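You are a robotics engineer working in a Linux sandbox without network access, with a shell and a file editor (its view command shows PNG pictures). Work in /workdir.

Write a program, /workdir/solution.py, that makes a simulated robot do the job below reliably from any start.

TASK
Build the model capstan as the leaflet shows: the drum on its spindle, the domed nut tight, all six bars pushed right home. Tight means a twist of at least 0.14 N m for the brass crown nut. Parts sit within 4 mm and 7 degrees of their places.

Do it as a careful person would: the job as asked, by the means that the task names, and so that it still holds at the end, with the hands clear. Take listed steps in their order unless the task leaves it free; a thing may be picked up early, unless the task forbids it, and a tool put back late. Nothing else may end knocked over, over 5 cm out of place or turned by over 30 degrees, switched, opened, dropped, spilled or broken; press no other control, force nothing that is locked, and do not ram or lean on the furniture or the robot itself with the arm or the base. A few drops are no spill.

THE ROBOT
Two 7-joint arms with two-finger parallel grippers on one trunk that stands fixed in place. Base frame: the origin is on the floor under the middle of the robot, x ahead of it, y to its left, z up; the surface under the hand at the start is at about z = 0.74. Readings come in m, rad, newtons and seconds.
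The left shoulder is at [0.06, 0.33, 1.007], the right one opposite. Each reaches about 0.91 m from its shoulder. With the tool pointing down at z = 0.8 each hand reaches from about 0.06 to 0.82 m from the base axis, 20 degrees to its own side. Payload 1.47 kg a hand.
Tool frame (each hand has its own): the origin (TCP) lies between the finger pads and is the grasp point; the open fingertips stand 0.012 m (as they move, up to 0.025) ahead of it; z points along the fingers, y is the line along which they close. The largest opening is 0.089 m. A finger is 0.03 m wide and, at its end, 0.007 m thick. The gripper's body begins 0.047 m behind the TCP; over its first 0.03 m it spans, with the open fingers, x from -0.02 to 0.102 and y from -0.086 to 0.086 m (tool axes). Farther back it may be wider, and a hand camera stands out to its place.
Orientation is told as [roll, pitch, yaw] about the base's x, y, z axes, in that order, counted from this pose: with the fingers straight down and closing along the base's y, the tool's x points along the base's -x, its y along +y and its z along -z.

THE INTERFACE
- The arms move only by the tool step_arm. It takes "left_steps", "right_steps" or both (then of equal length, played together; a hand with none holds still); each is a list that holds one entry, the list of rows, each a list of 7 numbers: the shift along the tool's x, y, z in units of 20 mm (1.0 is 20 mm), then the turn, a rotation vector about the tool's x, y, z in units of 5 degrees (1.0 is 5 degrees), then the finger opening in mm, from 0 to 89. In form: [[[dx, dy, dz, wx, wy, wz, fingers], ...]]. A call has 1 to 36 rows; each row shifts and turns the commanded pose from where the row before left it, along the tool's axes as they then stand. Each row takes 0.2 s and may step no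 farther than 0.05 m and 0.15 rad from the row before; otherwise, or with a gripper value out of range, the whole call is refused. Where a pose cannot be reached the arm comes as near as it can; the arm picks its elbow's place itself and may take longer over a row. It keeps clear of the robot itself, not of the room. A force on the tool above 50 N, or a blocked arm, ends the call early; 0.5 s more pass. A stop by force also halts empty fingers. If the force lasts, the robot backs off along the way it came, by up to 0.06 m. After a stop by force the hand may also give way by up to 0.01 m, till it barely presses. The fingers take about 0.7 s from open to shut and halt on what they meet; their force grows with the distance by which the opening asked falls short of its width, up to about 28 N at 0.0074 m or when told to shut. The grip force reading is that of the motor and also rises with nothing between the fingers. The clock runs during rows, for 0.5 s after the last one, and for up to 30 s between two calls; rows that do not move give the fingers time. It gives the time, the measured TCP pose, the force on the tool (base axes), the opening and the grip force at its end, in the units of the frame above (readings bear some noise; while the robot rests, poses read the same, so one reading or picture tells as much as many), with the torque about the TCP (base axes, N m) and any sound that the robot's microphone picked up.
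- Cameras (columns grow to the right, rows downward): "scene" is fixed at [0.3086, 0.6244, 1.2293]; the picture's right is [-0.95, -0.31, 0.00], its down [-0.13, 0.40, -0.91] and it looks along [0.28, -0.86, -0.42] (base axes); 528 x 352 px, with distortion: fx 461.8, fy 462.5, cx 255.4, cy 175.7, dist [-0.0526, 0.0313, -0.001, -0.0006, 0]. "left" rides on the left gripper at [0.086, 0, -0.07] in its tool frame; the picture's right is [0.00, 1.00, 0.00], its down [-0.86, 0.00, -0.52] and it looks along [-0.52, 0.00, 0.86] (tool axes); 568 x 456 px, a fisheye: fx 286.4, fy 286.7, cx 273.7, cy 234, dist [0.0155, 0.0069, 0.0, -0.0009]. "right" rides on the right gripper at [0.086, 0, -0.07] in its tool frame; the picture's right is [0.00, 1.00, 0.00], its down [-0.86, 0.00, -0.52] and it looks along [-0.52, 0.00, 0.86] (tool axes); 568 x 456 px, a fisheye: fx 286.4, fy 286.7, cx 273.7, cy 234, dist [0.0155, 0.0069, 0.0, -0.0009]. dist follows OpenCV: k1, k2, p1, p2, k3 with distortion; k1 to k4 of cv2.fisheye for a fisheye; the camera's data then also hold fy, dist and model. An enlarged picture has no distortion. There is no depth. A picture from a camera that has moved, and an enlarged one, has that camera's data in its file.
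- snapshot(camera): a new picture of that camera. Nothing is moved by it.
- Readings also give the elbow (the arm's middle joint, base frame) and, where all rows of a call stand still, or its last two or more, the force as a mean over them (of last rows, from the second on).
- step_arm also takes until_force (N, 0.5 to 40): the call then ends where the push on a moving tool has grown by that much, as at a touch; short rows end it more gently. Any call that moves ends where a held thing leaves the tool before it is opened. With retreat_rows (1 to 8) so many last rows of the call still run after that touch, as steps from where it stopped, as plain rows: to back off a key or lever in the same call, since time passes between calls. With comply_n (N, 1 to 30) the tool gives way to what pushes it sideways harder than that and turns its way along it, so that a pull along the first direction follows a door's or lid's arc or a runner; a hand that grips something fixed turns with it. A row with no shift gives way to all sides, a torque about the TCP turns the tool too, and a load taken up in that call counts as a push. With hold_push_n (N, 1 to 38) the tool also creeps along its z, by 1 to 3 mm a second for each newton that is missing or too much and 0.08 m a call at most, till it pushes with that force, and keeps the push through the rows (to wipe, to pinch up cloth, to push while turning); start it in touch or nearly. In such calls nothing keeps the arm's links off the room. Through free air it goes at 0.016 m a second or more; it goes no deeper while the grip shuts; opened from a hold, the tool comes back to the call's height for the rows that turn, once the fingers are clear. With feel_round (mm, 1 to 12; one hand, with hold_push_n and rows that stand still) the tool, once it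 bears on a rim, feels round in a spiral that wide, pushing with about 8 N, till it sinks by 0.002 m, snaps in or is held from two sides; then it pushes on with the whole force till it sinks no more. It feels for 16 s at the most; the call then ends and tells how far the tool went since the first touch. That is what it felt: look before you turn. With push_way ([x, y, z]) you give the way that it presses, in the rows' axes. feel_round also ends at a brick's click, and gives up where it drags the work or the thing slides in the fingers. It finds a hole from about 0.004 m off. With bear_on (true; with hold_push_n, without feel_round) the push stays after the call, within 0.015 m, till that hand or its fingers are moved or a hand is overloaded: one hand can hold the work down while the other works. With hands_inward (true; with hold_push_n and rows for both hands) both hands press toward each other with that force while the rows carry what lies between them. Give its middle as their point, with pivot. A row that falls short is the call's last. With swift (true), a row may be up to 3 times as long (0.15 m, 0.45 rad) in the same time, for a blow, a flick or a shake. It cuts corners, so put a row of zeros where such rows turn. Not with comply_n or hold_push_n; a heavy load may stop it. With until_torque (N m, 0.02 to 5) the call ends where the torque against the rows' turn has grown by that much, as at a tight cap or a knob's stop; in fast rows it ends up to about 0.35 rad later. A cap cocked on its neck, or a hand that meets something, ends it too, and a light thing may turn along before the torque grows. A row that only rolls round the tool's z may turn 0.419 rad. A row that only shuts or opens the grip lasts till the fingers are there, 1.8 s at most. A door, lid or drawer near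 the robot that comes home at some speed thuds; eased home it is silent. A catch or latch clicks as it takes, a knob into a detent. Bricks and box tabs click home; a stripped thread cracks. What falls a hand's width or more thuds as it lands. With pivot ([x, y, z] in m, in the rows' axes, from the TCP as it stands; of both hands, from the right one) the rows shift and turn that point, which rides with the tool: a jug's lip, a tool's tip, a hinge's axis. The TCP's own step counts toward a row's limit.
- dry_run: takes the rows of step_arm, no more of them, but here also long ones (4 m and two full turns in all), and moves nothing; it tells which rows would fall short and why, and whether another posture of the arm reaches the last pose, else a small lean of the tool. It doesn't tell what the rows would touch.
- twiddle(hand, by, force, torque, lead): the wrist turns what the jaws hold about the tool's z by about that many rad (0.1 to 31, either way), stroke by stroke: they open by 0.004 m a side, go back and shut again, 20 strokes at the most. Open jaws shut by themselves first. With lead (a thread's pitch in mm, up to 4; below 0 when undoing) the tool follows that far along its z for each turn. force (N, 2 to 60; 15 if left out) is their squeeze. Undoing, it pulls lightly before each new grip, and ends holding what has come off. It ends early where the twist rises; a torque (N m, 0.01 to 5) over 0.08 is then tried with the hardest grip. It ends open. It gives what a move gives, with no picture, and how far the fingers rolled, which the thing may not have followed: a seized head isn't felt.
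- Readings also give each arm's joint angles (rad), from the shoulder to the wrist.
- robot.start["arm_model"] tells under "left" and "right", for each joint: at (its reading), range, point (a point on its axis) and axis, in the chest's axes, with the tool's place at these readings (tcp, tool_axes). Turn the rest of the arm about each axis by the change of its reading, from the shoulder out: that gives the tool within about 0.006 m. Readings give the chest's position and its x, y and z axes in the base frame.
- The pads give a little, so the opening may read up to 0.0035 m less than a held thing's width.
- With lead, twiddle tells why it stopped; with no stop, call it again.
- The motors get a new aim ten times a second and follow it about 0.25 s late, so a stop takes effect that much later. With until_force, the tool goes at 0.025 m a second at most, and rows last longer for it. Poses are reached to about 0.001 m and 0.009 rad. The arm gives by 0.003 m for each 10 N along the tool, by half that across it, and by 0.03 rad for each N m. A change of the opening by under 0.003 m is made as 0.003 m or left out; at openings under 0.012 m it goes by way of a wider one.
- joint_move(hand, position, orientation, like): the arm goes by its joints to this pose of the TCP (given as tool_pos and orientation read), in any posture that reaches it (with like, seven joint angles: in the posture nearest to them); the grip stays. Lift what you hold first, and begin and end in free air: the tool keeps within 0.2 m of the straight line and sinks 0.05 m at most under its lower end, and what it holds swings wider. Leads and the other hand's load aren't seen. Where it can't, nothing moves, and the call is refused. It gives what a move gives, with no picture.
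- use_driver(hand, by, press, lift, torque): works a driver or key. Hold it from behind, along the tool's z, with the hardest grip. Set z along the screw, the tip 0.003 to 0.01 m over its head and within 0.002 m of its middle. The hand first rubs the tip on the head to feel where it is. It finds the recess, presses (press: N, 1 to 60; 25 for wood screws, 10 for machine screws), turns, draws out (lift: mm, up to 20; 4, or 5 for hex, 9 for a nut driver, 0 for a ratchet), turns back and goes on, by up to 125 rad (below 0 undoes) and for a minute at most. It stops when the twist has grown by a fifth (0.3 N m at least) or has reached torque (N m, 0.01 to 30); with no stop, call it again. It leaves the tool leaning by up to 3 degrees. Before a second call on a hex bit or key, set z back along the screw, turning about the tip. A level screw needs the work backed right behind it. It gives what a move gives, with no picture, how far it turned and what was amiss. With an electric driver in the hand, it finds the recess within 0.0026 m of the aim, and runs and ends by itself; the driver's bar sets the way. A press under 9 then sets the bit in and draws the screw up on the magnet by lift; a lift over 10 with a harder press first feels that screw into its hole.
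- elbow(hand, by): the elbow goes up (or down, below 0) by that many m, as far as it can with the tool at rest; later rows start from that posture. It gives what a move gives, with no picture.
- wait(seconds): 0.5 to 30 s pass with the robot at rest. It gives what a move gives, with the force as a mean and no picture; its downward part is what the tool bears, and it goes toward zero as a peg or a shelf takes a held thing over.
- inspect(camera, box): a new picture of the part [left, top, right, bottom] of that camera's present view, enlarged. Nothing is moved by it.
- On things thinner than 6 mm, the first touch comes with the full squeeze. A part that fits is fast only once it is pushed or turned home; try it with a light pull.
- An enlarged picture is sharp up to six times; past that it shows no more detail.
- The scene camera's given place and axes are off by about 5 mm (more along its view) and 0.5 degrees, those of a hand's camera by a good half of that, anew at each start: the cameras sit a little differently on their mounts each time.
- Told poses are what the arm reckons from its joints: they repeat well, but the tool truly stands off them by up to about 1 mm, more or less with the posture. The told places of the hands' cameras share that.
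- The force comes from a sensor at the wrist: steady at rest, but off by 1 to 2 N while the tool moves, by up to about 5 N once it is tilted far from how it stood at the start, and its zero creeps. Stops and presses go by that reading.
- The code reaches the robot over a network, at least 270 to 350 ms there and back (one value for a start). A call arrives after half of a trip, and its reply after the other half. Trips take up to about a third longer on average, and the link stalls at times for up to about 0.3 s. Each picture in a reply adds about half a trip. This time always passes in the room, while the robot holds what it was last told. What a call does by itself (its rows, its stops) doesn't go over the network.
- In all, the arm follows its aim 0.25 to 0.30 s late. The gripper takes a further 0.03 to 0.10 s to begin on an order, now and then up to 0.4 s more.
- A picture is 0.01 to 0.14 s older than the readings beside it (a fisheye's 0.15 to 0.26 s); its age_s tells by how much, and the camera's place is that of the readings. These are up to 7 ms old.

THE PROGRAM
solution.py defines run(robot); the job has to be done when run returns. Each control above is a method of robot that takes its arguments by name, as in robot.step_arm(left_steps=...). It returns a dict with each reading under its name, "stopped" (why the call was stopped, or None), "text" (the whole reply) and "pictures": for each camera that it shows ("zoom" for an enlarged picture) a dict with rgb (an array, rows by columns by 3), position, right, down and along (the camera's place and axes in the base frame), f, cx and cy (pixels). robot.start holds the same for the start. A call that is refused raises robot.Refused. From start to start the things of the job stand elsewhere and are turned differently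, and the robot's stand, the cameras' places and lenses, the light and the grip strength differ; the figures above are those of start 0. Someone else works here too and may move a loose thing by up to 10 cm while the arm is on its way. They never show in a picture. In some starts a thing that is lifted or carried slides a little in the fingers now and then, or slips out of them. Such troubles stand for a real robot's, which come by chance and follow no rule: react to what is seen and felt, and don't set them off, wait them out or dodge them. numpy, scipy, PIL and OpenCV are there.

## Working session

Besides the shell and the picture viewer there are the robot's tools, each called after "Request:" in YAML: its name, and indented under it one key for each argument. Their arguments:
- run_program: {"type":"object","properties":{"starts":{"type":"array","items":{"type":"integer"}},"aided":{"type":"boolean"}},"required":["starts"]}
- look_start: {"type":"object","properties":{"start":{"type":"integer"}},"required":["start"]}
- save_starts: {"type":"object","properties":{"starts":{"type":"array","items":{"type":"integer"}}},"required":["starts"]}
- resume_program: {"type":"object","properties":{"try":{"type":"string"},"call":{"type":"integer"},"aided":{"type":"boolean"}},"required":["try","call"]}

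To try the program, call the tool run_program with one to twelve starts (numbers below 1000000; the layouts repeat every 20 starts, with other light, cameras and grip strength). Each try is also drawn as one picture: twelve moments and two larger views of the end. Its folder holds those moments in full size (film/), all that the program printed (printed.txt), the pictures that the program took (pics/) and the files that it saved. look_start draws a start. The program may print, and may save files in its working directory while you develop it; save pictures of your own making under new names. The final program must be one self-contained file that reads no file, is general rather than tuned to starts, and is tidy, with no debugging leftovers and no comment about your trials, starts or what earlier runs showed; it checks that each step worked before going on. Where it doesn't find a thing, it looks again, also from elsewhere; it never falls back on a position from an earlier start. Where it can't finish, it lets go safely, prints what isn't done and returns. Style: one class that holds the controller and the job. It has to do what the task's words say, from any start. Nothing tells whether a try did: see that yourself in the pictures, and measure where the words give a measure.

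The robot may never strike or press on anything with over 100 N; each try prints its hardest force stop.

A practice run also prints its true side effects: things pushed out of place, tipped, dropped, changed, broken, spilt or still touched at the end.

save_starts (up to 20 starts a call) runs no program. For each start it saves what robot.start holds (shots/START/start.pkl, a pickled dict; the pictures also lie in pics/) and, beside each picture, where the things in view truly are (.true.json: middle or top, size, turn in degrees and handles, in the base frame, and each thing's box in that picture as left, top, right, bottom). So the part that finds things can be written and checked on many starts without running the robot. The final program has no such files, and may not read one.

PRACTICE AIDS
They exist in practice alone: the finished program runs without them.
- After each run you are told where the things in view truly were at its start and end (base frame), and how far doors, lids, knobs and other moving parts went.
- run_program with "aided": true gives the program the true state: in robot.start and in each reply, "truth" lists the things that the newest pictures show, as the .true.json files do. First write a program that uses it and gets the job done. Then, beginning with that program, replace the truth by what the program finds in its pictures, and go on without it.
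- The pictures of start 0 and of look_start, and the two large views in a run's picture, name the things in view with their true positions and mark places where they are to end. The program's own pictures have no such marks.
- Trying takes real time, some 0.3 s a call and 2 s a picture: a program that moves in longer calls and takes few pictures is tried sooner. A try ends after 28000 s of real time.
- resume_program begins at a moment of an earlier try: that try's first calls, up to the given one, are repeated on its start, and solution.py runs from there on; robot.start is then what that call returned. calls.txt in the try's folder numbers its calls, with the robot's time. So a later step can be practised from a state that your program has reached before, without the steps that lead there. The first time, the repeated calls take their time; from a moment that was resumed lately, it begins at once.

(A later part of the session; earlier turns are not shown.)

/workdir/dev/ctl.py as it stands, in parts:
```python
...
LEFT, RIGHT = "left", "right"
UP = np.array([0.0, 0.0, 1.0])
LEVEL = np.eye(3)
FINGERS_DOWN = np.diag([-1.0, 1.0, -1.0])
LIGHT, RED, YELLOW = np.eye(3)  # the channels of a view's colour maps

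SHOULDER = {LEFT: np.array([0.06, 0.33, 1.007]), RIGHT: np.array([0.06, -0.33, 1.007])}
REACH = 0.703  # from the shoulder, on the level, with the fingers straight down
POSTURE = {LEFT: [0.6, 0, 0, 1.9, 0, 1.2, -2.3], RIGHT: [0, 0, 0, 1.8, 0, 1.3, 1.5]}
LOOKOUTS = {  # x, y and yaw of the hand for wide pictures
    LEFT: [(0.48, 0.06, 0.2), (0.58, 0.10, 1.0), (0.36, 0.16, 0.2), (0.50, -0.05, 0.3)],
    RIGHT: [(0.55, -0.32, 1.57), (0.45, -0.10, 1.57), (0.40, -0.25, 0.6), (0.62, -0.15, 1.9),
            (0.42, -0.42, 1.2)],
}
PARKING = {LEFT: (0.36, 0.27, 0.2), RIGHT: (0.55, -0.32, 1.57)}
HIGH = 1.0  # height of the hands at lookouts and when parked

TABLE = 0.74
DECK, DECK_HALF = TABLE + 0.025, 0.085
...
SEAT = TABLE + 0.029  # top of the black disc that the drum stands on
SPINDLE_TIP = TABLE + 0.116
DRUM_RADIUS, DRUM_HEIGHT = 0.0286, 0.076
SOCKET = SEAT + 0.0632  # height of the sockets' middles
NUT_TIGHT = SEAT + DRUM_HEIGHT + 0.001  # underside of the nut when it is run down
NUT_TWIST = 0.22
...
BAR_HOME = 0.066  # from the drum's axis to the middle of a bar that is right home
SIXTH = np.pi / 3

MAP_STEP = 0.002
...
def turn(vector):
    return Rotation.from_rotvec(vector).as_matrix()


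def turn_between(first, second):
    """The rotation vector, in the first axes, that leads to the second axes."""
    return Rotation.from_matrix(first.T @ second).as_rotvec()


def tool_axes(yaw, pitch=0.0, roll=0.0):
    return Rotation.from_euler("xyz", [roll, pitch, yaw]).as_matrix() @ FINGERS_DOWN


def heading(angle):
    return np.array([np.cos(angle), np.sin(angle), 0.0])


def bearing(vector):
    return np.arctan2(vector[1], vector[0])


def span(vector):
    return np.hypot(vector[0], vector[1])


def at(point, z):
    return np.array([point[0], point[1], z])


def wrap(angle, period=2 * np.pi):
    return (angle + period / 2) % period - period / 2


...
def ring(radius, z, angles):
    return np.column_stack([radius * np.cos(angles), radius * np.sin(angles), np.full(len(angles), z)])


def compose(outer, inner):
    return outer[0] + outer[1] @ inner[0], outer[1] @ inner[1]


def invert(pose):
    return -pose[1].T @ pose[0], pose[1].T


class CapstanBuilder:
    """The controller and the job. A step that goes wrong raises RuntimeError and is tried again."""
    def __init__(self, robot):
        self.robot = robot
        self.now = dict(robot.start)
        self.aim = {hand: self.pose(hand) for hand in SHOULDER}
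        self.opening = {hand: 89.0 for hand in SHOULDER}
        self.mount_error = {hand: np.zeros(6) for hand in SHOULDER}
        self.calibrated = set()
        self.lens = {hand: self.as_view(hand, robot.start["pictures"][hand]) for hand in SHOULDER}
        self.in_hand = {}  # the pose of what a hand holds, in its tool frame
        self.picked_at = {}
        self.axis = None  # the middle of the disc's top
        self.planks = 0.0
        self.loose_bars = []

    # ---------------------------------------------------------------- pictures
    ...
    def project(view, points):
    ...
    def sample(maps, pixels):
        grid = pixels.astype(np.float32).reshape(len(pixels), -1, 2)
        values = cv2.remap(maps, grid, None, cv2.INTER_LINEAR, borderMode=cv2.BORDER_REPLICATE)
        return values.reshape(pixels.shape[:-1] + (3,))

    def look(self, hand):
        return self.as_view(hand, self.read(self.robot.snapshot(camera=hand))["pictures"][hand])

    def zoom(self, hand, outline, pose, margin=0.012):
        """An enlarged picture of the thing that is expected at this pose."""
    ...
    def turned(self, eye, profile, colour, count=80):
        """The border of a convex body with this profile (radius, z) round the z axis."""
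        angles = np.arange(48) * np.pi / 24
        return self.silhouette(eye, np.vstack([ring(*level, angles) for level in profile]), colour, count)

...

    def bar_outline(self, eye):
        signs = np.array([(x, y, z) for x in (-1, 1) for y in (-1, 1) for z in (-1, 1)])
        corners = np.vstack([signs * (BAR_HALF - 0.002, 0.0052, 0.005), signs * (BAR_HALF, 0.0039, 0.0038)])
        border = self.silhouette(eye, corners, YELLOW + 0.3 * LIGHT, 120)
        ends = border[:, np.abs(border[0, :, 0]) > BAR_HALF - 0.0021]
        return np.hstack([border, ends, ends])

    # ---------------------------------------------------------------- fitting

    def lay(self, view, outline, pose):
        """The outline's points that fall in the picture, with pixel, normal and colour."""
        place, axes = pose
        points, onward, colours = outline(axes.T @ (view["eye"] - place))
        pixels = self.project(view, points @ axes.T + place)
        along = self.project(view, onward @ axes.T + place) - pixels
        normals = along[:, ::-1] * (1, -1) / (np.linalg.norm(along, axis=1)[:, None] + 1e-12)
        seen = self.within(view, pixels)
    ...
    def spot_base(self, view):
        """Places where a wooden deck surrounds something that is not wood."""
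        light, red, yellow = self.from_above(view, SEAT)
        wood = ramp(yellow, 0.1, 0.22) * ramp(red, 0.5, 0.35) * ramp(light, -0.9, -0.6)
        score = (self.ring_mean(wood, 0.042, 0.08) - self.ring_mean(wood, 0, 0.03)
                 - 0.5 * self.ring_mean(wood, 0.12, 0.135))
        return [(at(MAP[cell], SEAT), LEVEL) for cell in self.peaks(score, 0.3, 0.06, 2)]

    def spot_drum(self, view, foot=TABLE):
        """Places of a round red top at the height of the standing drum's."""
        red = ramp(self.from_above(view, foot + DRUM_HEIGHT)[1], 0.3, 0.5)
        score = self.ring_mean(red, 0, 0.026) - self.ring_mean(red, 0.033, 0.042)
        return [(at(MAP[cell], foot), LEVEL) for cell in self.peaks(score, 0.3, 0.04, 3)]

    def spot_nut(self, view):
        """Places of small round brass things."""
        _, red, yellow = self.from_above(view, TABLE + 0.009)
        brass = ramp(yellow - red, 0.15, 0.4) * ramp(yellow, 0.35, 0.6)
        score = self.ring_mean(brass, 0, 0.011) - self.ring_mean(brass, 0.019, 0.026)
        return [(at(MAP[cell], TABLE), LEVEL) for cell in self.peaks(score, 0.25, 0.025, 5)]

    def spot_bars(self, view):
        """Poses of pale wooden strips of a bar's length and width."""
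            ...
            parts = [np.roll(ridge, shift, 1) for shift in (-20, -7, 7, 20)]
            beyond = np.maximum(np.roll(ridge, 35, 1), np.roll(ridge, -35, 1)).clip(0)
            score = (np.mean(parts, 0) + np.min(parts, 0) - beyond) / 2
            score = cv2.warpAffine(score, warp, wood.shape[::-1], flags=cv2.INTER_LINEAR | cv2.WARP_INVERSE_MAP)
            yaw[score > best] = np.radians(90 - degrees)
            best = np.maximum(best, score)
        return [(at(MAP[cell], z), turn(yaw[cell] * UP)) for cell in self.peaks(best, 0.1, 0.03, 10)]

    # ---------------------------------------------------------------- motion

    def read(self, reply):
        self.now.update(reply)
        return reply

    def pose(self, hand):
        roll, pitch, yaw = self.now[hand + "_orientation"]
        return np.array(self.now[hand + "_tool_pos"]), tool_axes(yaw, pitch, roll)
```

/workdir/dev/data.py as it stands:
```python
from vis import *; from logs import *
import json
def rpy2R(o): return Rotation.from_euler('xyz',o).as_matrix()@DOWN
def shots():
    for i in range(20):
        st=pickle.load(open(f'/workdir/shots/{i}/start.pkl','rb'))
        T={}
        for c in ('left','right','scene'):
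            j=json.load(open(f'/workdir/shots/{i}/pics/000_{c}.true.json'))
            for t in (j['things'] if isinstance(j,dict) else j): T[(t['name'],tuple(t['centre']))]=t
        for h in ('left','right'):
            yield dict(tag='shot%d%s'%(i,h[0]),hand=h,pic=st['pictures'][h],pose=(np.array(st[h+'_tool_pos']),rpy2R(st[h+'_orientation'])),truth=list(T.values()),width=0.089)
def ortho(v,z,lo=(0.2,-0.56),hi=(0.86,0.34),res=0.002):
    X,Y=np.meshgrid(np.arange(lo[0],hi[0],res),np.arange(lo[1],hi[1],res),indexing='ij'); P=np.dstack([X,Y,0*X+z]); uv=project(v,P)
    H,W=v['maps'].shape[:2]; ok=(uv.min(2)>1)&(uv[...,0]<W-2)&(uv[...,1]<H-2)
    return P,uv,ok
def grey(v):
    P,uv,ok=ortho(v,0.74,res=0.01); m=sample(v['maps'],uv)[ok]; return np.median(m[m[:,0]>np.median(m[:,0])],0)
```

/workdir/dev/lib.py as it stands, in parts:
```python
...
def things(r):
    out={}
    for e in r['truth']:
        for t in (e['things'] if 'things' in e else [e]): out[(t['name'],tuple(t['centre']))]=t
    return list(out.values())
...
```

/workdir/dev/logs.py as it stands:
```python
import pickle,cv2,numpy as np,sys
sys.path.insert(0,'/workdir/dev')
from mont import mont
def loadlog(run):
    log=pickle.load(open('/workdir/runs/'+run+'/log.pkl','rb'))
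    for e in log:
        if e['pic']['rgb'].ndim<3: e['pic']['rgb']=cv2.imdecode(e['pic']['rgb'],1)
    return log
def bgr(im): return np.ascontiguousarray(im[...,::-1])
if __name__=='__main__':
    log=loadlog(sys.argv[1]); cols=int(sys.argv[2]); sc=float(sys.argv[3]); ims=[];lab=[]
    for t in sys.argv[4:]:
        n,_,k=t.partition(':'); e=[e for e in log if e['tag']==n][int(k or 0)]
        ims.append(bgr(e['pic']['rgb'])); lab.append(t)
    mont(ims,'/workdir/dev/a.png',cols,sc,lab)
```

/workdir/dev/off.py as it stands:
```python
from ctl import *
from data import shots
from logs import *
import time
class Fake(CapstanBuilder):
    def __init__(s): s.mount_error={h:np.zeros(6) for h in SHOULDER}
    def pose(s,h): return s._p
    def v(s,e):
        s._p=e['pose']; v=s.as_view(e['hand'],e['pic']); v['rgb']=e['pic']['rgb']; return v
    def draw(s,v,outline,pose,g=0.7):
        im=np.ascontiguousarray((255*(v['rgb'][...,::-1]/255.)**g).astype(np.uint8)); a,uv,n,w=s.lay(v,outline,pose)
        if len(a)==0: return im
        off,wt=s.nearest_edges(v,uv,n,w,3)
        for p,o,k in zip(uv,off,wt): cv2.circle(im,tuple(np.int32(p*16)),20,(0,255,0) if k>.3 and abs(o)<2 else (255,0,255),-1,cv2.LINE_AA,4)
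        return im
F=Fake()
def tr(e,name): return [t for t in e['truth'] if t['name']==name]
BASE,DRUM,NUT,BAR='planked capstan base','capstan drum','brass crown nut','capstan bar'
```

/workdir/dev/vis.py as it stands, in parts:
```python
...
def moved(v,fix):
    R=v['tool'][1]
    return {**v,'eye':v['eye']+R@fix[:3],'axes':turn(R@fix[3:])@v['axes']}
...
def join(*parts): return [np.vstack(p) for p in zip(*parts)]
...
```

```bash
cd /workdir; cat runs/0*/printed.txt | grep -E '^   (>|STOP)|felt' | sed -E 's/^   (>|STOP) [0-9.]+ //' | sed -E 's/[-0-9.]+/N/g' | sort | uniq -c | sort -rn | cut -c1-330 | head -20; grep -h -B1 -A2 felt runs/011*/printed.txt | cut -c1-260 | head -12; cd dev; python - <<'E'
from off import *
for e in list(shots())[::2]:
    B=np.array(tr(e,BASE)[0]['centre']); N=np.array(tr(e,NUT)[0]['centre']); D=np.array(tr(e,DRUM)[0]['centre']); L=tr(e,'capstan leaflet')
    print(e['tag'][4:-1],'R%.3f L%.3f drumL%.2f d-b%.2f n-b%.2f barR%.2f'%(span(B-SHOULDER[RIGHT]),span(B-SHOULDER[LEFT]),span(D-SHOULDER[LEFT]),span(D-B),span(N-B),max(span(t['centre']-SHOULDER[RIGHT]) for t in tr(e,BAR))),'leaf%.2f'%(L[0]['centre'][0]-0.0965-B[0]) if L else '',end=' | ')
E
```

```text
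     11 right hand out of reach, approached as far as the arm can: row N (row N: the arm is stretched; short by N m and N rad)
     10 strokes: N
     10 fingers rolled: N
      3 the twist at the wrist rose to the torque asked for
      2 the right tool went since the first touch: [N, N, N]
      2 stopped in row N (right hand): it sank and bears again, or is held from two sides; the commanded pose is now the measured one
      1 the grip shut on nothing
      1 heard: thud
      1 felt [N N N] [N, N, N] stopped in row N (right hand): it sank and bears again, or is held from two sides; the commanded pose is now the measured one N
      1 felt [ N N  N] [N, N, N] stopped in row N (right hand): it sank and bears again, or is held from two sides; the commanded pose is now the measured one N
   > 84.6 the right tool went since the first touch: [-0.0005, 0.0001, -0.0029]
felt [ 0.6363 -0.1156  0.8785] [-0.9, 0.5, 1.5] stopped in row 5 (right hand): it sank and bears again, or is held from two sides; the commanded pose is now the measured one 0.8599
   > 145.2 fingers rolled: 16.406
   > 145.2 strokes: 6
--
   > 82.7 the right tool went since the first touch: [-0.0033, -0.0014, -0.0041]
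felt [0.4546 0.0251 0.8815] [0.1, -0.3, 0.7] stopped in row 5 (right hand): it sank and bears again, or is held from two sides; the commanded pose is now the measured one 0.8601
   > 142.4 fingers rolled: 16.057
   > 142.4 strokes: 6
0 R0.529 L0.590 drumL0.54 d-b0.16 n-b0.13 barR0.70  | 1 R0.681 L0.724 drumL0.63 d-b0.20 n-b0.20 barR0.65  | 2 R0.655 L0.680 drumL0.64 d-b0.18 n-b0.19 barR0.67  | 3 R0.571 L0.606 drumL0.43 d-b0.23 n-b0.17 barR0.54 leaf0.16 | 4 R0.621 L0.739 drumL0.65 d-b0.21 n-b0.21 barR0.58  | 5 R0.532 L0.500 drumL0.41 d-b0.15 n-b0.27 barR0.56 leaf0.23 | 6 R0.625 L0.700 drumL0.56 d-b0.19 n-b0.19 barR0.57  | 7 R0.612 L0.620 drumL0.49 d-b0.18 n-b0.16 barR0.62  | 8 R0.624 L0.644 drumL0.59 d-b0.17 n-b0.21 barR0.66  | 9 R0.721 L0.735 drumL0.68 d-b0.21 n-b0.15 barR0.70  | 10 R0.521 L0.502 drumL0.50 d-b0.17 n-b0.20 barR0.49 leaf0.21 | 11 R0.532 L0.658 drumL0.56 d-b0.17 n-b0.20 barR0.57  | 12 R0.568 L0.714 drumL0.67 d-b0.18 n-b0.17 barR0.59  | 13 R0.721 L0.726 drumL0.60 d-b0.20 n-b0.23 barR0.73  | 14 R0.526 L0.650 drumL0.60 d-b0.15 n-b0.15 barR0.54 leaf0.11 | 15 R0.560 L0.598 drumL0.46 d-b0.20 n-b0.19 barR0.60  | 16 R0.615 L0.727 drumL0.55 d-b0.23 n-b0.27 barR0.50  | 17 R0.640 L0.742 drumL0.53 d-b0.22 n-b0.22 barR0.64  | 18 R0.588 L0.594 drumL0.45 d-b0.22 n-b0.18 barR0.59  | 19 R0.749 L0.763 drumL0.54 d-b0.24 n-b0.29 barR0.72  | 
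```

```bash
cd /workdir/dev; python - <<'E'
s=open('ctl.py').read()
i=s.index('    # ---------------------------------------------------------------- motion')
s=s[:i]+'''    def shine(self, view, nut):
        """How much the brightest spot on a nut outshines the rest: the crown nut is the polished one."""
        steps = np.linspace(-0.007, 0.007, 15)
        patch = np.stack([*np.meshgrid(steps, steps), np.full((15, 15), 0.011)], -1)
        light = self.sample(view["maps"], self.project(view, nut[0] + patch))[..., 0]
        return np.percentile(light, 99) - np.median(light)

    def find_base(self, hand, view):
        for guess in self.spot_base(view):
            close = self.zoom(hand, self.capstan_outline, guess, 0.025)
            for outline in (self.capstan_outline, self.disc_outline):
                pose, share, _ = self.fit([close], outline, guess, STANDING_ROUGHLY, 0.025)
                if share > 0.55:
                    return at(pose[0], SEAT), LEVEL
        return None

    def find_drum(self, hand, view):
        for guess in self.spot_drum(view):
            close = self.zoom(hand, self.drum_outline, guess, 0.02)
            pose, share, _ = self.fit([close], self.drum_outline, guess, STANDING_ROUGHLY, 0.02)
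            if share > 0.45:
                return at(pose[0], TABLE), LEVEL
        return None

    def find_nut(self, hand, view):
        for guess in sorted(self.spot_nut(view), key=lambda nut: -self.shine(view, nut))[:3]:
            close = self.zoom(hand, self.nut_outline, guess)
            pose, share, _ = self.fit([close], self.nut_outline, guess, STANDING_ROUGHLY)
            if share > 0.5 and self.shine(close, pose) > 0.4:
                return at(pose[0], TABLE), LEVEL
        return None

    def find_bar(self, hand, view):
        best, least = None, 0.78
        for guess in self.spot_bars(view):
            ray = guess[0] - view["eye"]
            if span(view["eye"] + ray * (SOCKET - view["eye"][2]) / ray[2] - self.axis) > BAR_HOME + 0.03:
                pose, share, _ = self.fit([view], self.bar_outline, guess, LYING)
                if share > least and TABLE < pose[0][2] < DECK + 0.012:
                    best, least = pose, share
        return best

    def find(self, hand, name, finder):
        """Looks for a thing from where the hand is, then from one lookout after another."""
        for lookout in [None, *LOOKOUTS[hand]]:
            if lookout:
                self.travel(hand, (at(lookout, HIGH), tool_axes(lookout[2])))
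            pose = finder(hand, self.look(hand))
            if pose is not None:
                return pose
        raise RuntimeError(f"the {name} is not in sight")

    def calibrate(self, hand, outline, pose):
        """Learns how the camera sits on the hand by looking at the drum from three sides."""
        if hand in self.calibrated:
            return pose
        views = []
        for swing in (0.6, 1.4, 2.2):
            place = self.short_of(hand, pose[0], 0.015) + 0.135 * UP
            self.travel(hand, (place, tool_axes(self.outward(hand, pose[0]) + swing)))
            views.append(self.zoom(hand, outline, pose, 0.02))
        pose, share, error = self.fit(views, outline, pose, (0.01, 0.01, 0, 0, 0, 0), 0.02, CAMERA_PLAY)
        if share < 0.6:
            raise RuntimeError("the drum is not where it was seen")
        self.mount_error[hand] = error
        self.calibrated.add(hand)
        return pose

    def sight_base(self, hand, outline, station):
        """Measures the base from the pose station(), following it if it has been moved."""
        for _ in range(5):
            self.travel(hand, station())
            view = self.zoom(hand, outline, (self.axis, LEVEL))
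            (place, _), share, _ = self.fit([view], outline, (self.axis, LEVEL), STANDING)
            if share < 0.45:
                self.axis = self.find(hand, "base", self.find_base)[0]
                continue
            self.axis, moved = at(place, SEAT), span(place - self.axis)
            if moved < 0.008:
                return view
        raise RuntimeError("the base cannot be made out")

    def sight_held(self, hand, outline, spread, least):
        """Measures how a thing now sits in the fingers."""
        guess = self.held(hand)
        view = self.zoom(hand, outline, guess, 0.01)
        pose, share, _ = self.fit([view], outline, guess, spread)
        for tilt in (0.12, -0.12, 0.25, -0.25):
            if share < least + 0.15 and spread[4]:
                tilted = self.fit([view], outline, (guess[0], guess[1] @ turn([0, tilt, 0])), spread)
                pose, share = max((pose, share), tilted[:2], key=lambda result: result[1])
        if share < least:
            raise RuntimeError("it is not clear how the part sits in the fingers")
        self.in_hand[hand] = compose(invert(self.pose(hand)), pose)

    def plank_angle(self, view):
        """The direction of the seams in the deck."""
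        steps = np.arange(-0.075, 0.075, 0.0005)
        patch = np.stack([*np.meshgrid(steps, steps), np.full((len(steps),) * 2, DECK - SEAT)], -1)
        light = self.sample(view["maps"], self.project(view, self.axis + patch))[..., 0]
        slope = cv2.Sobel(light, -1, 1, 0) + 1j * cv2.Sobel(light, -1, 0, 1)
        radius = np.hypot(patch[..., 0], patch[..., 1])
        slope = slope[(radius > 0.05) & (radius < 0.075)]
        return np.angle(np.sum(slope ** 2 / (np.abs(slope) ** 2 + 0.3))) / 2 + np.pi / 2

    def survey_bars(self):
        """Looks down on the capstan. Returns the angle and the radius of the middle of each bar in it."""
        def station():
            yaw = self.outward(RIGHT, self.axis) + 1.3
            place = self.short_of(RIGHT, self.axis, 0.045) + 0.06 * heading(yaw)
            return at(place, 0.96), tool_axes(yaw, 0.3)

        self.sight_base(RIGHT, self.capstan_outline, station)
        view = self.zoom(RIGHT, lambda eye: self.turned(eye, [(0.125, SOCKET - SEAT)], RED), (self.axis, LEVEL))
        angles = np.radians(np.arange(0, 360, 0.5))
        spokes = np.array([ring(radius, SOCKET, angles) for radius in np.linspace(0.095, 0.115, 8)])
        wood = (self.sample(view["maps"], self.project(view, at(self.axis, 0) + spokes)) @ WOOD).mean(0)
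        ridge = np.clip(wood - np.maximum(np.roll(wood, 11), np.roll(wood, -11)), 0, 0.3)
        score = sum(np.roll(ridge, shift) for shift in range(-4, 5)).reshape(6, -1).sum(0)
        bars = []
        for angle in angles[np.argmax(score)] + SIXTH * np.arange(6):
            guess = self.bar_pose(angle, BAR_HOME, DROOP)
            (place, axes), share, _ = self.fit([view], self.bar_end_outline, guess, (0.005, 0.003, 0, 0, 0, 0.03), 0.008)
            if share > 0.6 and np.abs(axes[:, 1] @ (place - self.axis)) < 0.004:
                bars.append((bearing(self.axis - place), span(place - self.axis)))
        if not bars:
            self.planks = self.plank_angle(view)
        return bars

    # ---------------------------------------------------------------- motion

    def read(self, reply):
        self.now.update(reply)
        return reply

    def pose(self, hand):
        roll, pitch, yaw = self.now[hand + "_orientation"]
        return np.array(self.now[hand + "_tool_pos"]), tool_axes(yaw, pitch, roll)

    def off_by(self, hand, pose):
        """How far the hand is from a pose, with a turn counted at a finger's length."""
        place, axes = self.pose(hand)
        return max(np.linalg.norm(place - pose[0]), 0.06 * np.linalg.norm(turn_between(axes, pose[1])))

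    @staticmethod
    def outward(hand, point):
        return bearing(point - SHOULDER[hand])

    def short_of(self, hand, point, least):
        """A point brought toward the shoulder by at least so much, and to within reach."""
        return point - max(least, span(point - SHOULDER[hand]) - REACH) * heading(self.outward(hand, point))

    def swing(self, hand, pose):
        """The hand's yaw from the arm's own direction. The wrist cannot pass through zero."""
        return (bearing(-pose[1][:, 0]) - self.outward(hand, pose[0])) % (2 * np.pi)

    def follow(self, hand, poses, **feel):
        """Steps through poses. Returns why a feeling move stopped, or None if it ran to its end."""
        for first in range(0, len(poses), 36):
            rows = []
            for pose in poses[first:first + 36]:
                shift, spin = compose(invert(self.aim[hand]), pose)
                rows.append([*(shift / 0.02).tolist(), *(np.degrees(turn_between(LEVEL, spin)) / 5).tolist(),
                             float(self.opening[hand])])
                self.aim[hand] = pose
            reply = self.read(self.robot.step_arm(**{hand + "_steps": [rows]}, **feel))
            astray = self.off_by(hand, self.aim[hand]) > 0.004
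            if reply["stopped"] or astray or "hold_push_n" in feel:
                self.aim[hand] = self.pose(hand)
            if hand in self.in_hand and self.now[hand + "_width"] < 0.004:
                del self.in_hand[hand]
                raise RuntimeError("the part slipped out of the fingers")
            if feel and (reply["stopped"] or "hold_push_n" in feel):
                return reply["stopped"]
            if reply["stopped"] or astray:
                raise RuntimeError(reply["stopped"] or f"the {hand} hand did not get where it was sent")
        return None

    @staticmethod
    def line(start, end, step, eased=True):
        spin = turn_between(start[1], end[1])
        count = int(max(np.linalg.norm(end[0] - start[0]) / step, np.linalg.norm(spin) / 0.09)) + 1
        shares = np.arange(1, count + 1) / count
        if eased:
            shares = (1 - np.cos(np.pi * shares)) / 2
        return [(start[0] + share * (end[0] - start[0]), start[1] @ turn(share * spin)) for share in shares]

    def go(self, hand, *way, step=0.012):
        way = [self.aim[hand], *way]
        self.follow(hand, [pose for leg in zip(way, way[1:]) for pose in self.line(*leg, step)] + way[-1:])

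    def settle(self, hand, pose):
        """Goes to a pose in free air and takes out what the arm is still off."""
        self.go(hand, pose)
        for _ in range(3):
            if self.off_by(hand, pose) > 0.00035:
                self.aim[hand] = self.pose(hand)
                self.go(hand, pose)

    def touch(self, hand, pose, force, step=0.004):
        """Moves toward a pose till something pushes back. Returns whether it did."""
        return bool(self.follow(hand, self.line(self.aim[hand], pose, step, eased=False), until_force=force))

    def travel(self, hand, pose):
        """Goes up, across on the robot's side of the table, away from the leaflets, and down."""
        start = self.aim[hand]
        ends = (start[0], pose[0])
        level = max(start[0][2], pose[0][2], CLEAR + self.hanging.get(hand, 0) * (hand in self.in_hand))
        near, far = sorted(ends, key=lambda end: end[0])
        corner = at((near[0], far[1]) if span(far - near) > 0.12 else (near + far) / 2, level)
        yaw = sum(sign * (self.swing(hand, end) + self.outward(hand, end[0])) for sign, end in ((-1, start), (1, pose)))
        self.go(hand, (at(start[0], level), start[1]), (corner, turn(yaw / 2 * UP) @ start[1]),
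                (at(pose[0], level), pose[1]), pose, step=0.018 if hand in self.in_hand else 0.028)

    def fingers(self, hand, opening):
        self.opening[hand] = opening
        self.follow(hand, [self.aim[hand]] * 3)
        return self.now[hand + "_width"]

    def park(self, hand):
        self.travel(hand, (at(PARKING[hand], HIGH), tool_axes(PARKING[hand][2])))

    def take_posture(self, hand):
        """Brings an arm to its first lookout with the wrist wound the way that the job needs."""
        x, y, yaw = LOOKOUTS[hand][0]
        self.read(self.robot.joint_move(hand=hand, position=[x, y, HIGH], orientation=[0.0, 0.0, yaw],
                                        like=POSTURE[hand]))
        self.aim[hand] = self.pose(hand)
        return self.off_by(hand, (at((x, y), HIGH), tool_axes(yaw))) < 0.01

    # ---------------------------------------------------------------- handling

    def held(self, hand):
        return compose(self.pose(hand), self.in_hand[hand])

    def holding_at(self, hand, pose):
        """The pose of the hand that puts what it holds at this pose."""
        return compose(pose, invert(self.in_hand[hand]))

    def leaned(self, hand, place, axes):
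        """A pose of the hand, with the wrist leaned toward the shoulder as far as reach demands."""
        beyond = span(place - WRIST * axes[:, 2] - SHOULDER[hand]) - REACH
        sideways = heading(self.outward(hand, place) - np.pi / 2)
        return place, turn(np.arcsin(np.clip(beyond / WRIST, 0, 0.7)) * sideways) @ axes

    def room(self, pose, opening):
        """How far the fingers and the gripper's body would be from the base and from loose things."""
        half = opening / 2000
        fingers = [(x, side * (half + out), z) for x in (-0.015, 0.015) for side in (-1, 1)
                   for out, z in ((0, 0.025), (0.008, 0.025), (0.015, 0), (0.035, -0.02), (0.042, -0.047))]
        body = [(x, y, -0.047) for x in (-0.02, 0.02, 0.06, 0.105) for y in (-0.05, 0, 0.05)]
        points = pose[0] + np.array(fingers + body) @ pose[1].T
        out = np.linalg.norm((points - self.axis)[:, :2], axis=1)
        gaps = [np.maximum(out - 1.3 * DECK_HALF, points[:, 2] - DECK),
                np.maximum(out - DRUM_RADIUS, points[:, 2] - SPINDLE_TIP)]
        return np.min(gaps)

    def roomiest(self, grasps, opening):
        """The first of these poses that leaves the hand room, or else the one that leaves the most."""
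        return max(grasps, key=lambda pose: min(self.room(pose, opening), 0.015))

    def drum_grasp(self, hand, foot, pitch):
        place = foot + (DRUM_HEIGHT - 0.01) * UP
        yaws = self.outward(hand, foot) + np.arange(0.55, 2.5, 0.2)
        return self.roomiest([self.leaned(hand, place, tool_axes(yaw, -pitch)) for yaw in yaws], 89)

    def nut_grasp(self, nut):
        place = nut[0] + 0.0275 * UP
        yaws = self.outward(RIGHT, place) + np.array([1.2, 1.6, 0.8, 2.0, 2.4, 0.45, 2.8, 3.2])
        return self.roomiest([self.leaned(RIGHT, place, tool_axes(yaw)) for yaw in yaws], 45)

    def bar_grasp(self, bar):
        yaw = self.outward(RIGHT, bar[0]) + LEAST_SWING
        place, axes = self.leaned(RIGHT, bar[0], tool_axes(yaw + (bearing(bar[1][:, 0]) - yaw) % np.pi))
        return place - max(0.015, TABLE + 0.0275 - place[2]) * axes[:, 2], axes

    def grip(self, hand, pose, opening, width):
        """Comes in along the fingers from a little way off and shuts them on a thing of this width."""
        self.opening[hand] = opening
        self.settle(hand, compose(pose, (-0.03 * UP, LEVEL)))
        if self.touch(hand, pose, 6):
            raise RuntimeError("the fingers met something on their way in")
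        if abs(self.fingers(hand, 0) - width) > 0.004:
            raise RuntimeError("the fingers did not shut on the part")

    def pick(self, hand, outline, pose, spread, grasp, opening, width):
        """Measures a thing from close by, grips it and notes how it sits in the fingers."""
        self.opening[hand] = max(opening, 50)
        self.travel(hand, compose(grasp(pose), (-(0.04 + width / 2) * UP, LEVEL)))
        pose, share, _ = self.fit([self.zoom(hand, outline, pose)], outline, pose, spread)
        if share < 0.45:
            raise RuntimeError("the part is no longer where it was seen")
        self.grip(hand, grasp(pose), opening, width)
        place, axes = compose(invert(self.pose(hand)), pose)
        tilt = np.arctan2(-axes[0, 2], -axes[2, 2])
        self.in_hand[hand] = place * (1, 0, 1), turn([0, tilt, 0]) @ FINGERS_DOWN
        self.picked_at[hand] = self.held(hand)
        self.hanging[hand] = self.pose(hand)[0][2] - pose[0][2] - 0.02

    def let_go(self, hand):
        """Opens the fingers a little and draws them back."""
        self.in_hand.pop(hand, None)
        if self.opening[hand] == 0:
            self.fingers(hand, min(89, 1000 * self.now[hand + "_width"] + 16))
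        if self.aim[hand][0][2] < CLEAR:
            place, axes = compose(self.aim[hand], (-0.03 * UP, LEVEL))
            self.go(hand, (place, axes), (at(place, max(place[2], CLEAR)), axes))
        self.opening[hand] = 89

    def put_back(self, hand):
        """Sets what the hand holds down where it was picked up, and lets go."""
        if hand in self.in_hand:
            place, axes = self.picked_at[hand]
            self.travel(hand, self.holding_at(hand, (place + 0.03 * UP, axes)))
            self.touch(hand, self.holding_at(hand, (place - 0.005 * UP, axes)), 3)
        self.let_go(hand)

    def lower_on_spindle(self, hand, yaw, seat, slack):
        """Lowers the held drum or nut over the spindle, feeling for the way. Returns whether it went on."""
        def over(z):
            return self.holding_at(hand, (at(self.axis, z), turn(yaw * UP)))

        self.settle(hand, over(SPINDLE_TIP + 0.01))
        for _ in range(3):
            place, axes = self.aim[hand]
            self.touch(hand, (at(place, over(seat - 0.008)[0][2]), axes), 4, 0.003)
            if self.held(hand)[0][2] < seat + slack:
                return True
            self.follow(hand, [self.aim[hand]] * 5, hold_push_n=6, feel_round=3, push_way=(axes.T @ -UP).tolist())
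        place, axes = self.aim[hand]
        self.go(hand, (at(place, over(SPINDLE_TIP + 0.02)[0][2]), axes))
        return False

    # ---------------------------------------------------------------- the job
    # Each step looks at the model, returns True if its part is built, and else does what comes next.

    def mount_drum(self):
        self.axis = self.find(LEFT, "base", self.find_base)[0]
        if self.drum_is_seated():
            self.park(LEFT)
            return True
        drum = self.calibrate(LEFT, self.drum_outline, self.find(LEFT, "drum", self.find_drum))
        pitch = np.clip((span(self.axis - SHOULDER[LEFT]) - 0.63) / 0.2, 0.5, 0.85)
        self.pick(LEFT, self.drum_outline, drum, STANDING, lambda pose: self.drum_grasp(LEFT, pose[0], pitch),
                  89, 2 * DRUM_RADIUS)

        def yaw():
            return self.outward(LEFT, self.axis) + 0.55

        def station():
            return self.holding_at(LEFT, (at(self.axis, SPINDLE_TIP + 0.022), turn(yaw() * UP)))

        for _ in range(4):
            self.sight_base(LEFT, self.disc_outline, station)
            self.sight_held(LEFT, self.drum_outline, (0.005, 0.001, 0.005, 0.01, 0.1, 0), 0.4)
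            if self.lower_on_spindle(LEFT, yaw(), SEAT, 0.015):
                self.let_go(LEFT)
                return False
        raise RuntimeError("the drum does not go onto the spindle")

    def drum_is_seated(self):
        guess = self.axis, LEVEL
        view = self.zoom(LEFT, self.capstan_outline, guess)
        return self.fit([view], self.capstan_outline, guess, STANDING_ROUGHLY)[1] > 0.55

    def draw_near(self, nut_on):
        """Slides the base toward the right shoulder if the upright hand would not reach over it."""
        if span(self.axis - SHOULDER[RIGHT]) < REACH + 0.004:
            return
        top, width = (NUT_TIGHT + 0.025, NUT_WIDTH) if nut_on else (SEAT + DRUM_HEIGHT - 0.004, 2 * DRUM_RADIUS)

        def grasp():
            pitch = (span(self.axis - SHOULDER[RIGHT]) - REACH) / 0.2 + 0.1
            return at(self.axis, top), tool_axes(self.outward(RIGHT, self.axis) + 0.45, -pitch)

        self.sight_base(RIGHT, self.capstan_outline, lambda: compose(grasp(), (-0.07 * UP, LEVEL)))
        place, axes = grasp()
        self.grip(RIGHT, (place, axes), 89, width)
        self.go(RIGHT, (self.short_of(RIGHT, place, 0), axes), step=0.004)
        self.axis = self.short_of(RIGHT, self.axis, 0)
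        self.let_go(RIGHT)

    def side_station(self):
        """A pose from which the fingers, even when shut, hide little of the drum."""
        yaw = self.outward(RIGHT, self.axis) + 1.4
        return at(self.axis - 0.035 * heading(yaw) + 0.075 * heading(yaw + np.pi / 2), CLEAR), tool_axes(yaw)

    def nut_height(self):
        """The height of the nut's underside on the spindle, or None if it is not there."""
        self.sight_base(RIGHT, self.capstan_outline, self.side_station)
        guess = at(self.axis, NUT_TIGHT + 0.003), LEVEL
        view = self.zoom(RIGHT, self.nut_outline, guess, 0.008)
        pose, share, _ = self.fit([view], self.nut_outline, guess, (0.0002, 0.0002, 0.005, 0, 0, 0), 0.008)
        return pose[0][2] if share > 0.3 else None

    def mount_nut(self):
        if RIGHT not in self.calibrated:
            self.sight_base(RIGHT, self.capstan_outline, self.side_station)
            self.draw_near(False)
            self.axis = self.calibrate(RIGHT, self.capstan_outline, (self.axis, LEVEL))[0]
        height = self.nut_height()
        if height is not None and self.nut_stopped and height < NUT_TIGHT + 0.0015:
            return True
        self.draw_near(height is not None)
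        if height is None:
            self.place_nut()
        else:
            self.turn_nut(height)
        return False

    def place_nut(self):
        self.nut_stopped = False
        nut = self.find(RIGHT, "crown nut", self.find_nut)
        self.pick(RIGHT, self.nut_outline, nut, STANDING, self.nut_grasp, 45, NUT_WIDTH)

        def yaw():
            return self.outward(RIGHT, self.axis) + 1.2

        def station():
            place = at(self.short_of(RIGHT, self.axis, 0), SPINDLE_TIP + 0.02)
            return self.holding_at(RIGHT, (place, turn(yaw() * UP)))

        for _ in range(4):
            self.sight_base(RIGHT, self.capstan_outline, station)
            self.sight_held(RIGHT, self.nut_outline, (0.001, 0.001, 0.002, 0, 0, 0), 0.15)
            if self.lower_on_spindle(RIGHT, yaw(), SPINDLE_TIP - 0.004, 0.002):
                self.let_go(RIGHT)
                return
        raise RuntimeError("the nut does not go onto the thread")

    def turn_nut(self, height):
        """Runs the nut down; one that has jammed high up on the thread is first backed off."""
        pose = at(self.axis, height + 0.0265), tool_axes(self.outward(RIGHT, self.axis) + 1.2)
        self.opening[RIGHT] = 45
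        self.travel(RIGHT, compose(pose, (-0.03 * UP, LEVEL)))
        self.grip(RIGHT, pose, 45, NUT_WIDTH)
        way = -0.3 if self.nut_stopped else 1.0
        reply = self.read(self.robot.twiddle(hand=RIGHT, by=20 * way, lead=float(np.sign(way)), torque=NUT_TWIST))
        self.nut_stopped = way > 0 and "torque" in (reply["stopped"] or "")
        self.aim[RIGHT] = self.pose(RIGHT)
        self.let_go(RIGHT)

    def bar_pose(self, angle, radius, droop=0.0):
        """A bar that points at the drum's axis along heading(angle), with its middle this far out."""
        place = at(self.axis - radius * heading(angle), SOCKET - droop * (radius - 0.02))
        return place, turn(angle * UP) @ turn([0, -droop, 0])

    def mount_bars(self):
        bars = self.survey_bars()
        loose = [bar for bar in bars if bar[1] > BAR_HOME + 0.0013]
        if len(bars) == 6 and not loose:
            return True
        self.draw_near(True)
        first = self.outward(RIGHT, self.axis) + LEAST_SWING
        handy = sorted((bar for bar in bars if (bar[0] - first + 0.08) % (2 * np.pi) < SIXTH + 0.16),
                       key=lambda bar: (bar in loose, wrap(bar[0] - first)))
        if handy and (handy[-1] in loose or wrap(handy[-1][0] - first) > 0.1):
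            angle = self.grip_mounted_bar(*handy[-1])
        else:
            angle = self.insert_bar([bar[0] for bar in bars])
            bars.append((angle, BAR_HOME))
        angle = self.turn_drum(angle, first)
        if len(bars) == 6:
            angle = self.turn_drum(angle, self.resting_angle())
        self.push_home(angle)
        self.let_go(RIGHT)
        return False

    def resting_angle(self):
        """The farthest angle that the hand can turn a bar back to, with a pair of bars along the planks.

        Loose bars lag a little behind the turning drum; turning it back at the end squares them again.
        """
        outward = self.outward(RIGHT, self.axis)
        most = outward + np.interp(span(self.axis - SHOULDER[RIGHT]), (0.665, REACH), (2.1, 1.6))
        most = min(most, max(2.3, outward + 1.5))
        return most - (most - self.planks) % SIXTH

    def grip_mounted_bar(self, angle, radius):
        bar = self.bar_pose(angle, radius, DROOP)
        pose = bar[0] + 0.015 * UP, tool_axes(angle)
        self.opening[RIGHT] = 26
        self.travel(RIGHT, compose(pose, (-0.03 * UP, LEVEL)))
        self.grip(RIGHT, pose, 26, BAR_WIDTH)
        self.push_home(angle)
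        return angle

    def insert_bar(self, taken):
        """Fetches a bar and pushes it home in a free socket. Returns the angle at which it went in."""
        bar = self.find(RIGHT, "next bar", self.find_bar)
        self.pick(RIGHT, self.bar_outline, bar, LYING, self.bar_grasp, 26, BAR_WIDTH)
        for lift in (0, 0, 0.001, -0.001, 0.002):
            view = self.sight_base(RIGHT, self.capstan_outline, self.side_station)
            angle, plain = self.socket_angle(view, self.axis)
            last = self.outward(RIGHT, self.axis) + LEAST_SWING + SIXTH + 0.12
            angle = last - (last - angle) % SIXTH
            if plain < 0.3 or any(abs(wrap(angle - other)) < SIXTH / 2 for other in taken):
                raise RuntimeError("no free socket faces the hand")

            def along(radius):
                place, axes = self.bar_pose(angle, radius)
                return self.holding_at(RIGHT, (place + lift * UP, axes))

            self.travel(RIGHT, along(0.122))
            self.sight_held(RIGHT, self.bar_outline, (0.005, 0.0005, 0.004, 0, 0.1, 0.005), 0.4)
            self.settle(RIGHT, along(0.092))
            self.touch(RIGHT, along(BAR_HOME - 0.004), 3.5, 0.002)
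            if span(self.held(RIGHT)[0] - self.axis) < BAR_HOME + 0.003:
                self.axis = at(self.held(RIGHT)[0] + BAR_HOME * heading(angle), SEAT)
                del self.in_hand[RIGHT]
                return angle
            self.go(RIGHT, along(0.1), step=0.004)
        raise RuntimeError("the bar does not go into the socket")

    def push_home(self, angle):
        place, axes = self.aim[RIGHT]
        if not self.touch(RIGHT, (place + 0.02 * heading(angle), axes), 3.5, 0.001):
            raise RuntimeError("the bar met no stop in its socket")

    def turn_drum(self, angle, goal):
        """Turns the drum by the gripped bar, a little past the goal and back to take out the play."""
        sweep = wrap(goal - angle)
        place, axes = self.aim[RIGHT]
        arm = place - self.axis - 0.0007 * heading(angle)
        past = sweep + 0.04 * np.sign(sweep)
        steps = [*(past * (1 - np.cos(np.linspace(0, np.pi, 33))) / 2), (past + sweep) / 2, sweep, sweep]
        self.follow(RIGHT, [(self.axis + turn(step * UP) @ arm, turn(step * UP) @ axes) for step in steps])
        return angle + sweep

    def attempt(self, hand, name, step, rounds):
        """Repeats a step till it finds its part built, setting down what it holds after each mishap."""
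        for _ in range(rounds):
            try:
                if step():
                    return True
            except (RuntimeError, self.robot.Refused) as problem:
                print(f"{name}: {problem}")
                self.recover(hand)
        return False

    def recover(self, hand):
        for action in (self.put_back, self.let_go):
            try:
                self.aim[hand] = self.pose(hand)
                return action(hand)
            except (RuntimeError, self.robot.Refused) as problem:
                print(f"letting go: {problem}")

    def build(self):
        steps = [(RIGHT, "right arm ready", lambda: self.take_posture(RIGHT), 2),
                 (LEFT, "left arm ready", lambda: self.take_posture(LEFT), 2),
                 (LEFT, "drum on the spindle", self.mount_drum, 8),
                 (RIGHT, "nut tight", self.mount_nut, 14),
                 (RIGHT, "six bars home", self.mount_bars, 22)]
        while steps and self.attempt(*steps[0]):
            steps.pop(0)
        for hand in SHOULDER:
            self.attempt(hand, "hand clear", lambda: self.park(hand) or True, 2)
        print("not done: " + ", ".join(step[1] for step in steps) if steps else "the capstan is built")


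def run(robot):
    CapstanBuilder(robot).build()
'''
s=s.replace('''SIXTH = np.pi / 3
''','''BAR_WIDTH, NUT_WIDTH = 0.01, 0.026
DROOP = 0.052  # how far a bar sags in its socket
SIXTH = np.pi / 3

# How far a guessed pose may be off: three shifts and three turns, in the thing's own axes.
STANDING = (0.01, 0.01, 0.0003, 0, 0, 0)
STANDING_ROUGHLY = (0.01, 0.01, 0.005, 0, 0, 0)
LYING = (0.01, 0.01, 0.006, 0, 0.01, 0.1)
CAMERA_PLAY = (0.004, 0.004, 0.004, 0.002, 0.002, 0.002)
''')
s=s.replace('''HIGH = 1.0 ''','''LEAST_SWING = 0.35  # the least yaw of a hand from its arm's direction
WRIST = 0.24  # from the TCP back to the wrist
CLEAR = 0.90  # an empty hand at this height passes over everything on the table
HIGH = 1.0 ''')
s=s.replace("LEFT: (0.36, 0.27, 0.2)","LEFT: (0.34, 0.36, 0.7)")
s=s.replace("# the channels of a view's colour maps\n","# the channels of a view's colour maps\nWOOD = YELLOW + 0.3 * LIGHT\n").replace("corners, YELLOW + 0.3 * LIGHT, 120","corners, WOOD, 120")
s=s.replace('''        self.loose_bars = []
''','''        self.nut_stopped = False
''').replace('''        self.picked_at = {}
''','''        self.picked_at = {}
        self.hanging = {}  # how far a held thing hangs below the fingertips
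''')
s=s.replace('''    # ---------------------------------------------------------------- fitting
''','''    def bar_end_outline(self, eye):
        """The outer end of a bar in the drum, which is seen against the table."""
        border = self.bar_outline(eye)
        return border[:, border[0, :, 0] < -0.02]

    # ---------------------------------------------------------------- fitting
''')
open('ctl.py','w').write(s)
E
cat > wrap.py <<'E'


# ------------------------------------------------------------------ development logging
import pickle, sys, time, traceback
NAMES = {'capstan_outline': ('planked capstan base', SEAT), 'disc_outline': ('planked capstan base', SEAT),
         'drum_outline': ('capstan drum', -0.038), 'nut_outline': ('brass crown nut', -0.0085),
         'bar_outline': ('capstan bar', 0), 'bar_end_outline': ('capstan bar', 0)}
class Logged(CapstanBuilder):
    def __init__(s, robot):
        s.log = []; s.events = []; s.T = None; s.depth = 0
        super().__init__(robot)
    def ev(s, *a):
        s.events.append('%6.1f ' % s.now['clock'] + ' '.join(str(x) for x in a))
    def read(s, r):
        super().read(r)
        if 'truth' in r and r.get('pictures'): s.T = r['truth']
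        odd = [l for l in r['text'].split('\n') if not l.startswith(('clock', 'left_', 'right_', 'chest')) and 'joints allow' not in l and not r.get('pictures')]
        if odd:
            h = 'right' if 'right' in r['text'].split('clock')[0] or 'left' not in ' '.join(odd) else 'left'
            s.ev('>', sys._getframe(2).f_code.co_name, ' / '.join(l[:110] for l in odd), s.now[h + '_tool_pos'], s.now[h + '_force'])
        return r
    def as_view(s, hand, pic):
        v = super().as_view(hand, pic); p = dict(pic); p['rgb'] = cv2.imencode('.jpg', pic['rgb'], [1, 97, cv2.IMWRITE_JPEG_SAMPLING_FACTOR, cv2.IMWRITE_JPEG_SAMPLING_FACTOR_444])[1]
        v['n'] = len(s.log)
        s.log.append(dict(tag=sys._getframe(2).f_code.co_name + ('W' if 'dist' in pic else ''), hand=hand, pic=p, pose=s.pose(hand), width=s.now[hand + '_width'],
                          truth=s.T, clock=s.now['clock'], error=s.mount_error[hand].copy(), fits=[]))
        return v
    def fit(s, views, outline, pose, spread, *a):
        p, q, e = super().fit(views, outline, pose, spread, *a); name = outline.__name__; who = sys._getframe(1).f_code.co_name; err = ''
        if s.T and name in NAMES:
            ts = [t for t in s.T if t['name'] == NAMES[name][0]]; z = NAMES[name][1]
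            if ts:
                t = min(ts, key=lambda t: np.linalg.norm(t['centre'] - p[0])); c = np.array(t['centre']); c = at(c, z) if z > 0 else c + z * UP
                err = 'err %s tilt %s/%.1f' % ((views[0]['tool'][1].T @ (p[0] - c) * 1000).round(1), t['tilt'], np.degrees(np.arccos(min(1, abs(p[1][2, 2])))))
        s.log[views[-1]['n']]['fits'].append((name, pose, p, q, spread))
        if who != 'find_bar' and (who != 'survey_bars' or q > 0.4):
            s.ev('#%d' % views[-1]['n'], who, name[:-8], 'q%.2f' % q, p[0].round(4), err, (e * 1000).round(1) if len(a) > 1 else '')
        return p, q, e
    def shine(s, view, nut):
        x = super().shine(view, nut)
        if view['fisheye'] is None: s.ev('shine %.2f' % x)
        return x
    def socket_angle(s, view, axis):
        a, q = super().socket_angle(view, axis); t = [t for t in s.T or [] if t['name'] == 'capstan drum']
        s.ev('socket q%.2f' % q, 'err %.1f' % np.degrees(wrap(a - np.radians(t[0]['yaw']), SIXTH)) if t else ''); return a, q
    def survey_bars(s):
        b = super().survey_bars(); o = s.outward(RIGHT, s.axis)
        s.ev('BARS', [(round(np.degrees(wrap(a - o))), round(float(r) * 1000, 1)) for a, r in b], 'planks %.0f' % np.degrees(s.planks)); return b
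    def push_home(s, a):
        p = s.pose(RIGHT)[0]; super().push_home(a); s.ev('pushed %.1f' % (np.linalg.norm(s.pose(RIGHT)[0] - p) * 1000))
    def sight_held(s, hand, *a):
        old = s.in_hand[hand]; super().sight_held(hand, *a); new = s.in_hand[hand]
        s.ev('held', (new[0] * 1000).round(1), 'slid', ((new[0] - old[0]) * 1000).round(1), np.degrees(turn_between(old[1], new[1])).round(1))
    def recover(s, hand):
        s.ev('PROBLEM', sys.exc_info()[1], [f.name for f in traceback.extract_tb(sys.exc_info()[2])][1:]); super().recover(hand)
def run(robot):
    j = Logged(robot)
    try: j.build()
    finally:
        pickle.dump(j.log, open('log.pkl', 'wb')); open('events.txt', 'w').write('\n'.join(j.events) + '\n')
E
cat > mk.sh <<'E'
#!/bin/bash
cd /workdir; cat dev/ctl.py dev/wrap.py $1 > solution.py; python -m pyflakes dev/ctl.py 2>/dev/null; python -c "import solution"
E
chmod +x mk.sh; ./mk.sh
```

```text
(no output)
```

Request:
run_program:
  starts: [0]
  aided: true

```text
start 0: the program ran to its end; ended at 584 s after 383 calls; force stops 0; side effects: none; picture: runs/015_start0/film.png
truly, at the start (base frame, m): planked capstan base middle [0.51, -0.052, 0.798], turned -93.0 degrees; capstan drum middle [0.552, 0.104, 0.778], turned -97.0 degrees; capstan bar middle [0.554, -0.316, 0.757], turned -77.0 degrees; capstan bar middle [0.595, -0.308, 0.757], turned -82.0 degrees; capstan bar middle [0.636, -0.3, 0.757], turned -78.0 degrees; capstan bar middle [0.677, -0.292, 0.757], turned -76.0 degrees; capstan bar middle [0.719, -0.284, 0.757], turned -81.0 degrees; capstan bar middle [0.76, -0.276, 0.757], turned -79.0 degrees; brass crown nut middle [0.504, -0.181, 0.748], turned 45.0 degrees; orange funnel middle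 [0.508, 0.26, 0.761], turned -90.0 degrees; brass thumb nut middle [0.573, 0.26, 0.748], turned 90.0 degrees; safety goggles middle [0.15, -0.7, 0.987], turned -180.0 degrees; brass thumb nut middle [0.635, 0.26, 0.748], turned 90.0 degrees; towing winch middle [0.441, 0.335, 0.753], turned -96.0 degrees; ballast bar middle [0.503, 0.335, 0.748], turned -93.0 degrees; ballast bar middle [0.553, 0.335, 0.748], turned -87.0 degrees
truly, at the end (base frame, m): planked capstan base middle [0.507, -0.053, 0.798], turned -93.0 degrees; capstan drum middle [0.507, -0.053, 0.807], turned -135.0 degrees; capstan bar middle [0.554, -0.316, 0.757], turned -77.0 degrees; capstan bar middle [0.595, -0.308, 0.757], turned -82.0 degrees; capstan bar middle [0.636, -0.3, 0.757], turned -78.0 degrees; capstan bar middle [0.677, -0.292, 0.757], turned -76.0 degrees; capstan bar middle [0.719, -0.284, 0.757], turned -81.0 degrees; capstan bar middle [0.76, -0.276, 0.757], turned -79.0 degrees; brass crown nut middle [0.507, -0.053, 0.86], turned 59.0 degrees; towing winch middle [0.441, 0.335, 0.753], turned -96.0 degrees; bar rest middle [0.657, -0.296, 0.746], turned -79.0 degrees; ballast bar middle [0.503, 0.335, 0.748], turned -93.0 degrees; orange funnel middle [0.508, 0.26, 0.761], turned -90.0 degrees; green tugboat deck middle [0.411, 0.562, 0.754], turned -90.0 degrees; ballast bar middle [0.553, 0.335, 0.748], turned -87.0 degrees; brass thumb nut middle [0.573, 0.26, 0.748], turned 90.0 degrees
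nut tight: the crown nut is not in sight
nut tight: the part is no longer where it was seen
nut tight: the crown nut is not in sight
nut tight: the crown nut is not in sight
nut tight: the crown nut is not in sight
nut tight: the part is no longer where it was seen
nut tight: the crown nut is not in sight
nut tight: the crown nut is not in sight
nut tight: the part is no longer where it was seen
nut tight: the part is no longer where it was seen
nut tight: the part is no longer where it was seen
nut tight: the part is no longer where it was seen
nut tight: the crown nut is not in sight
not done: nut tight, six bars home
```

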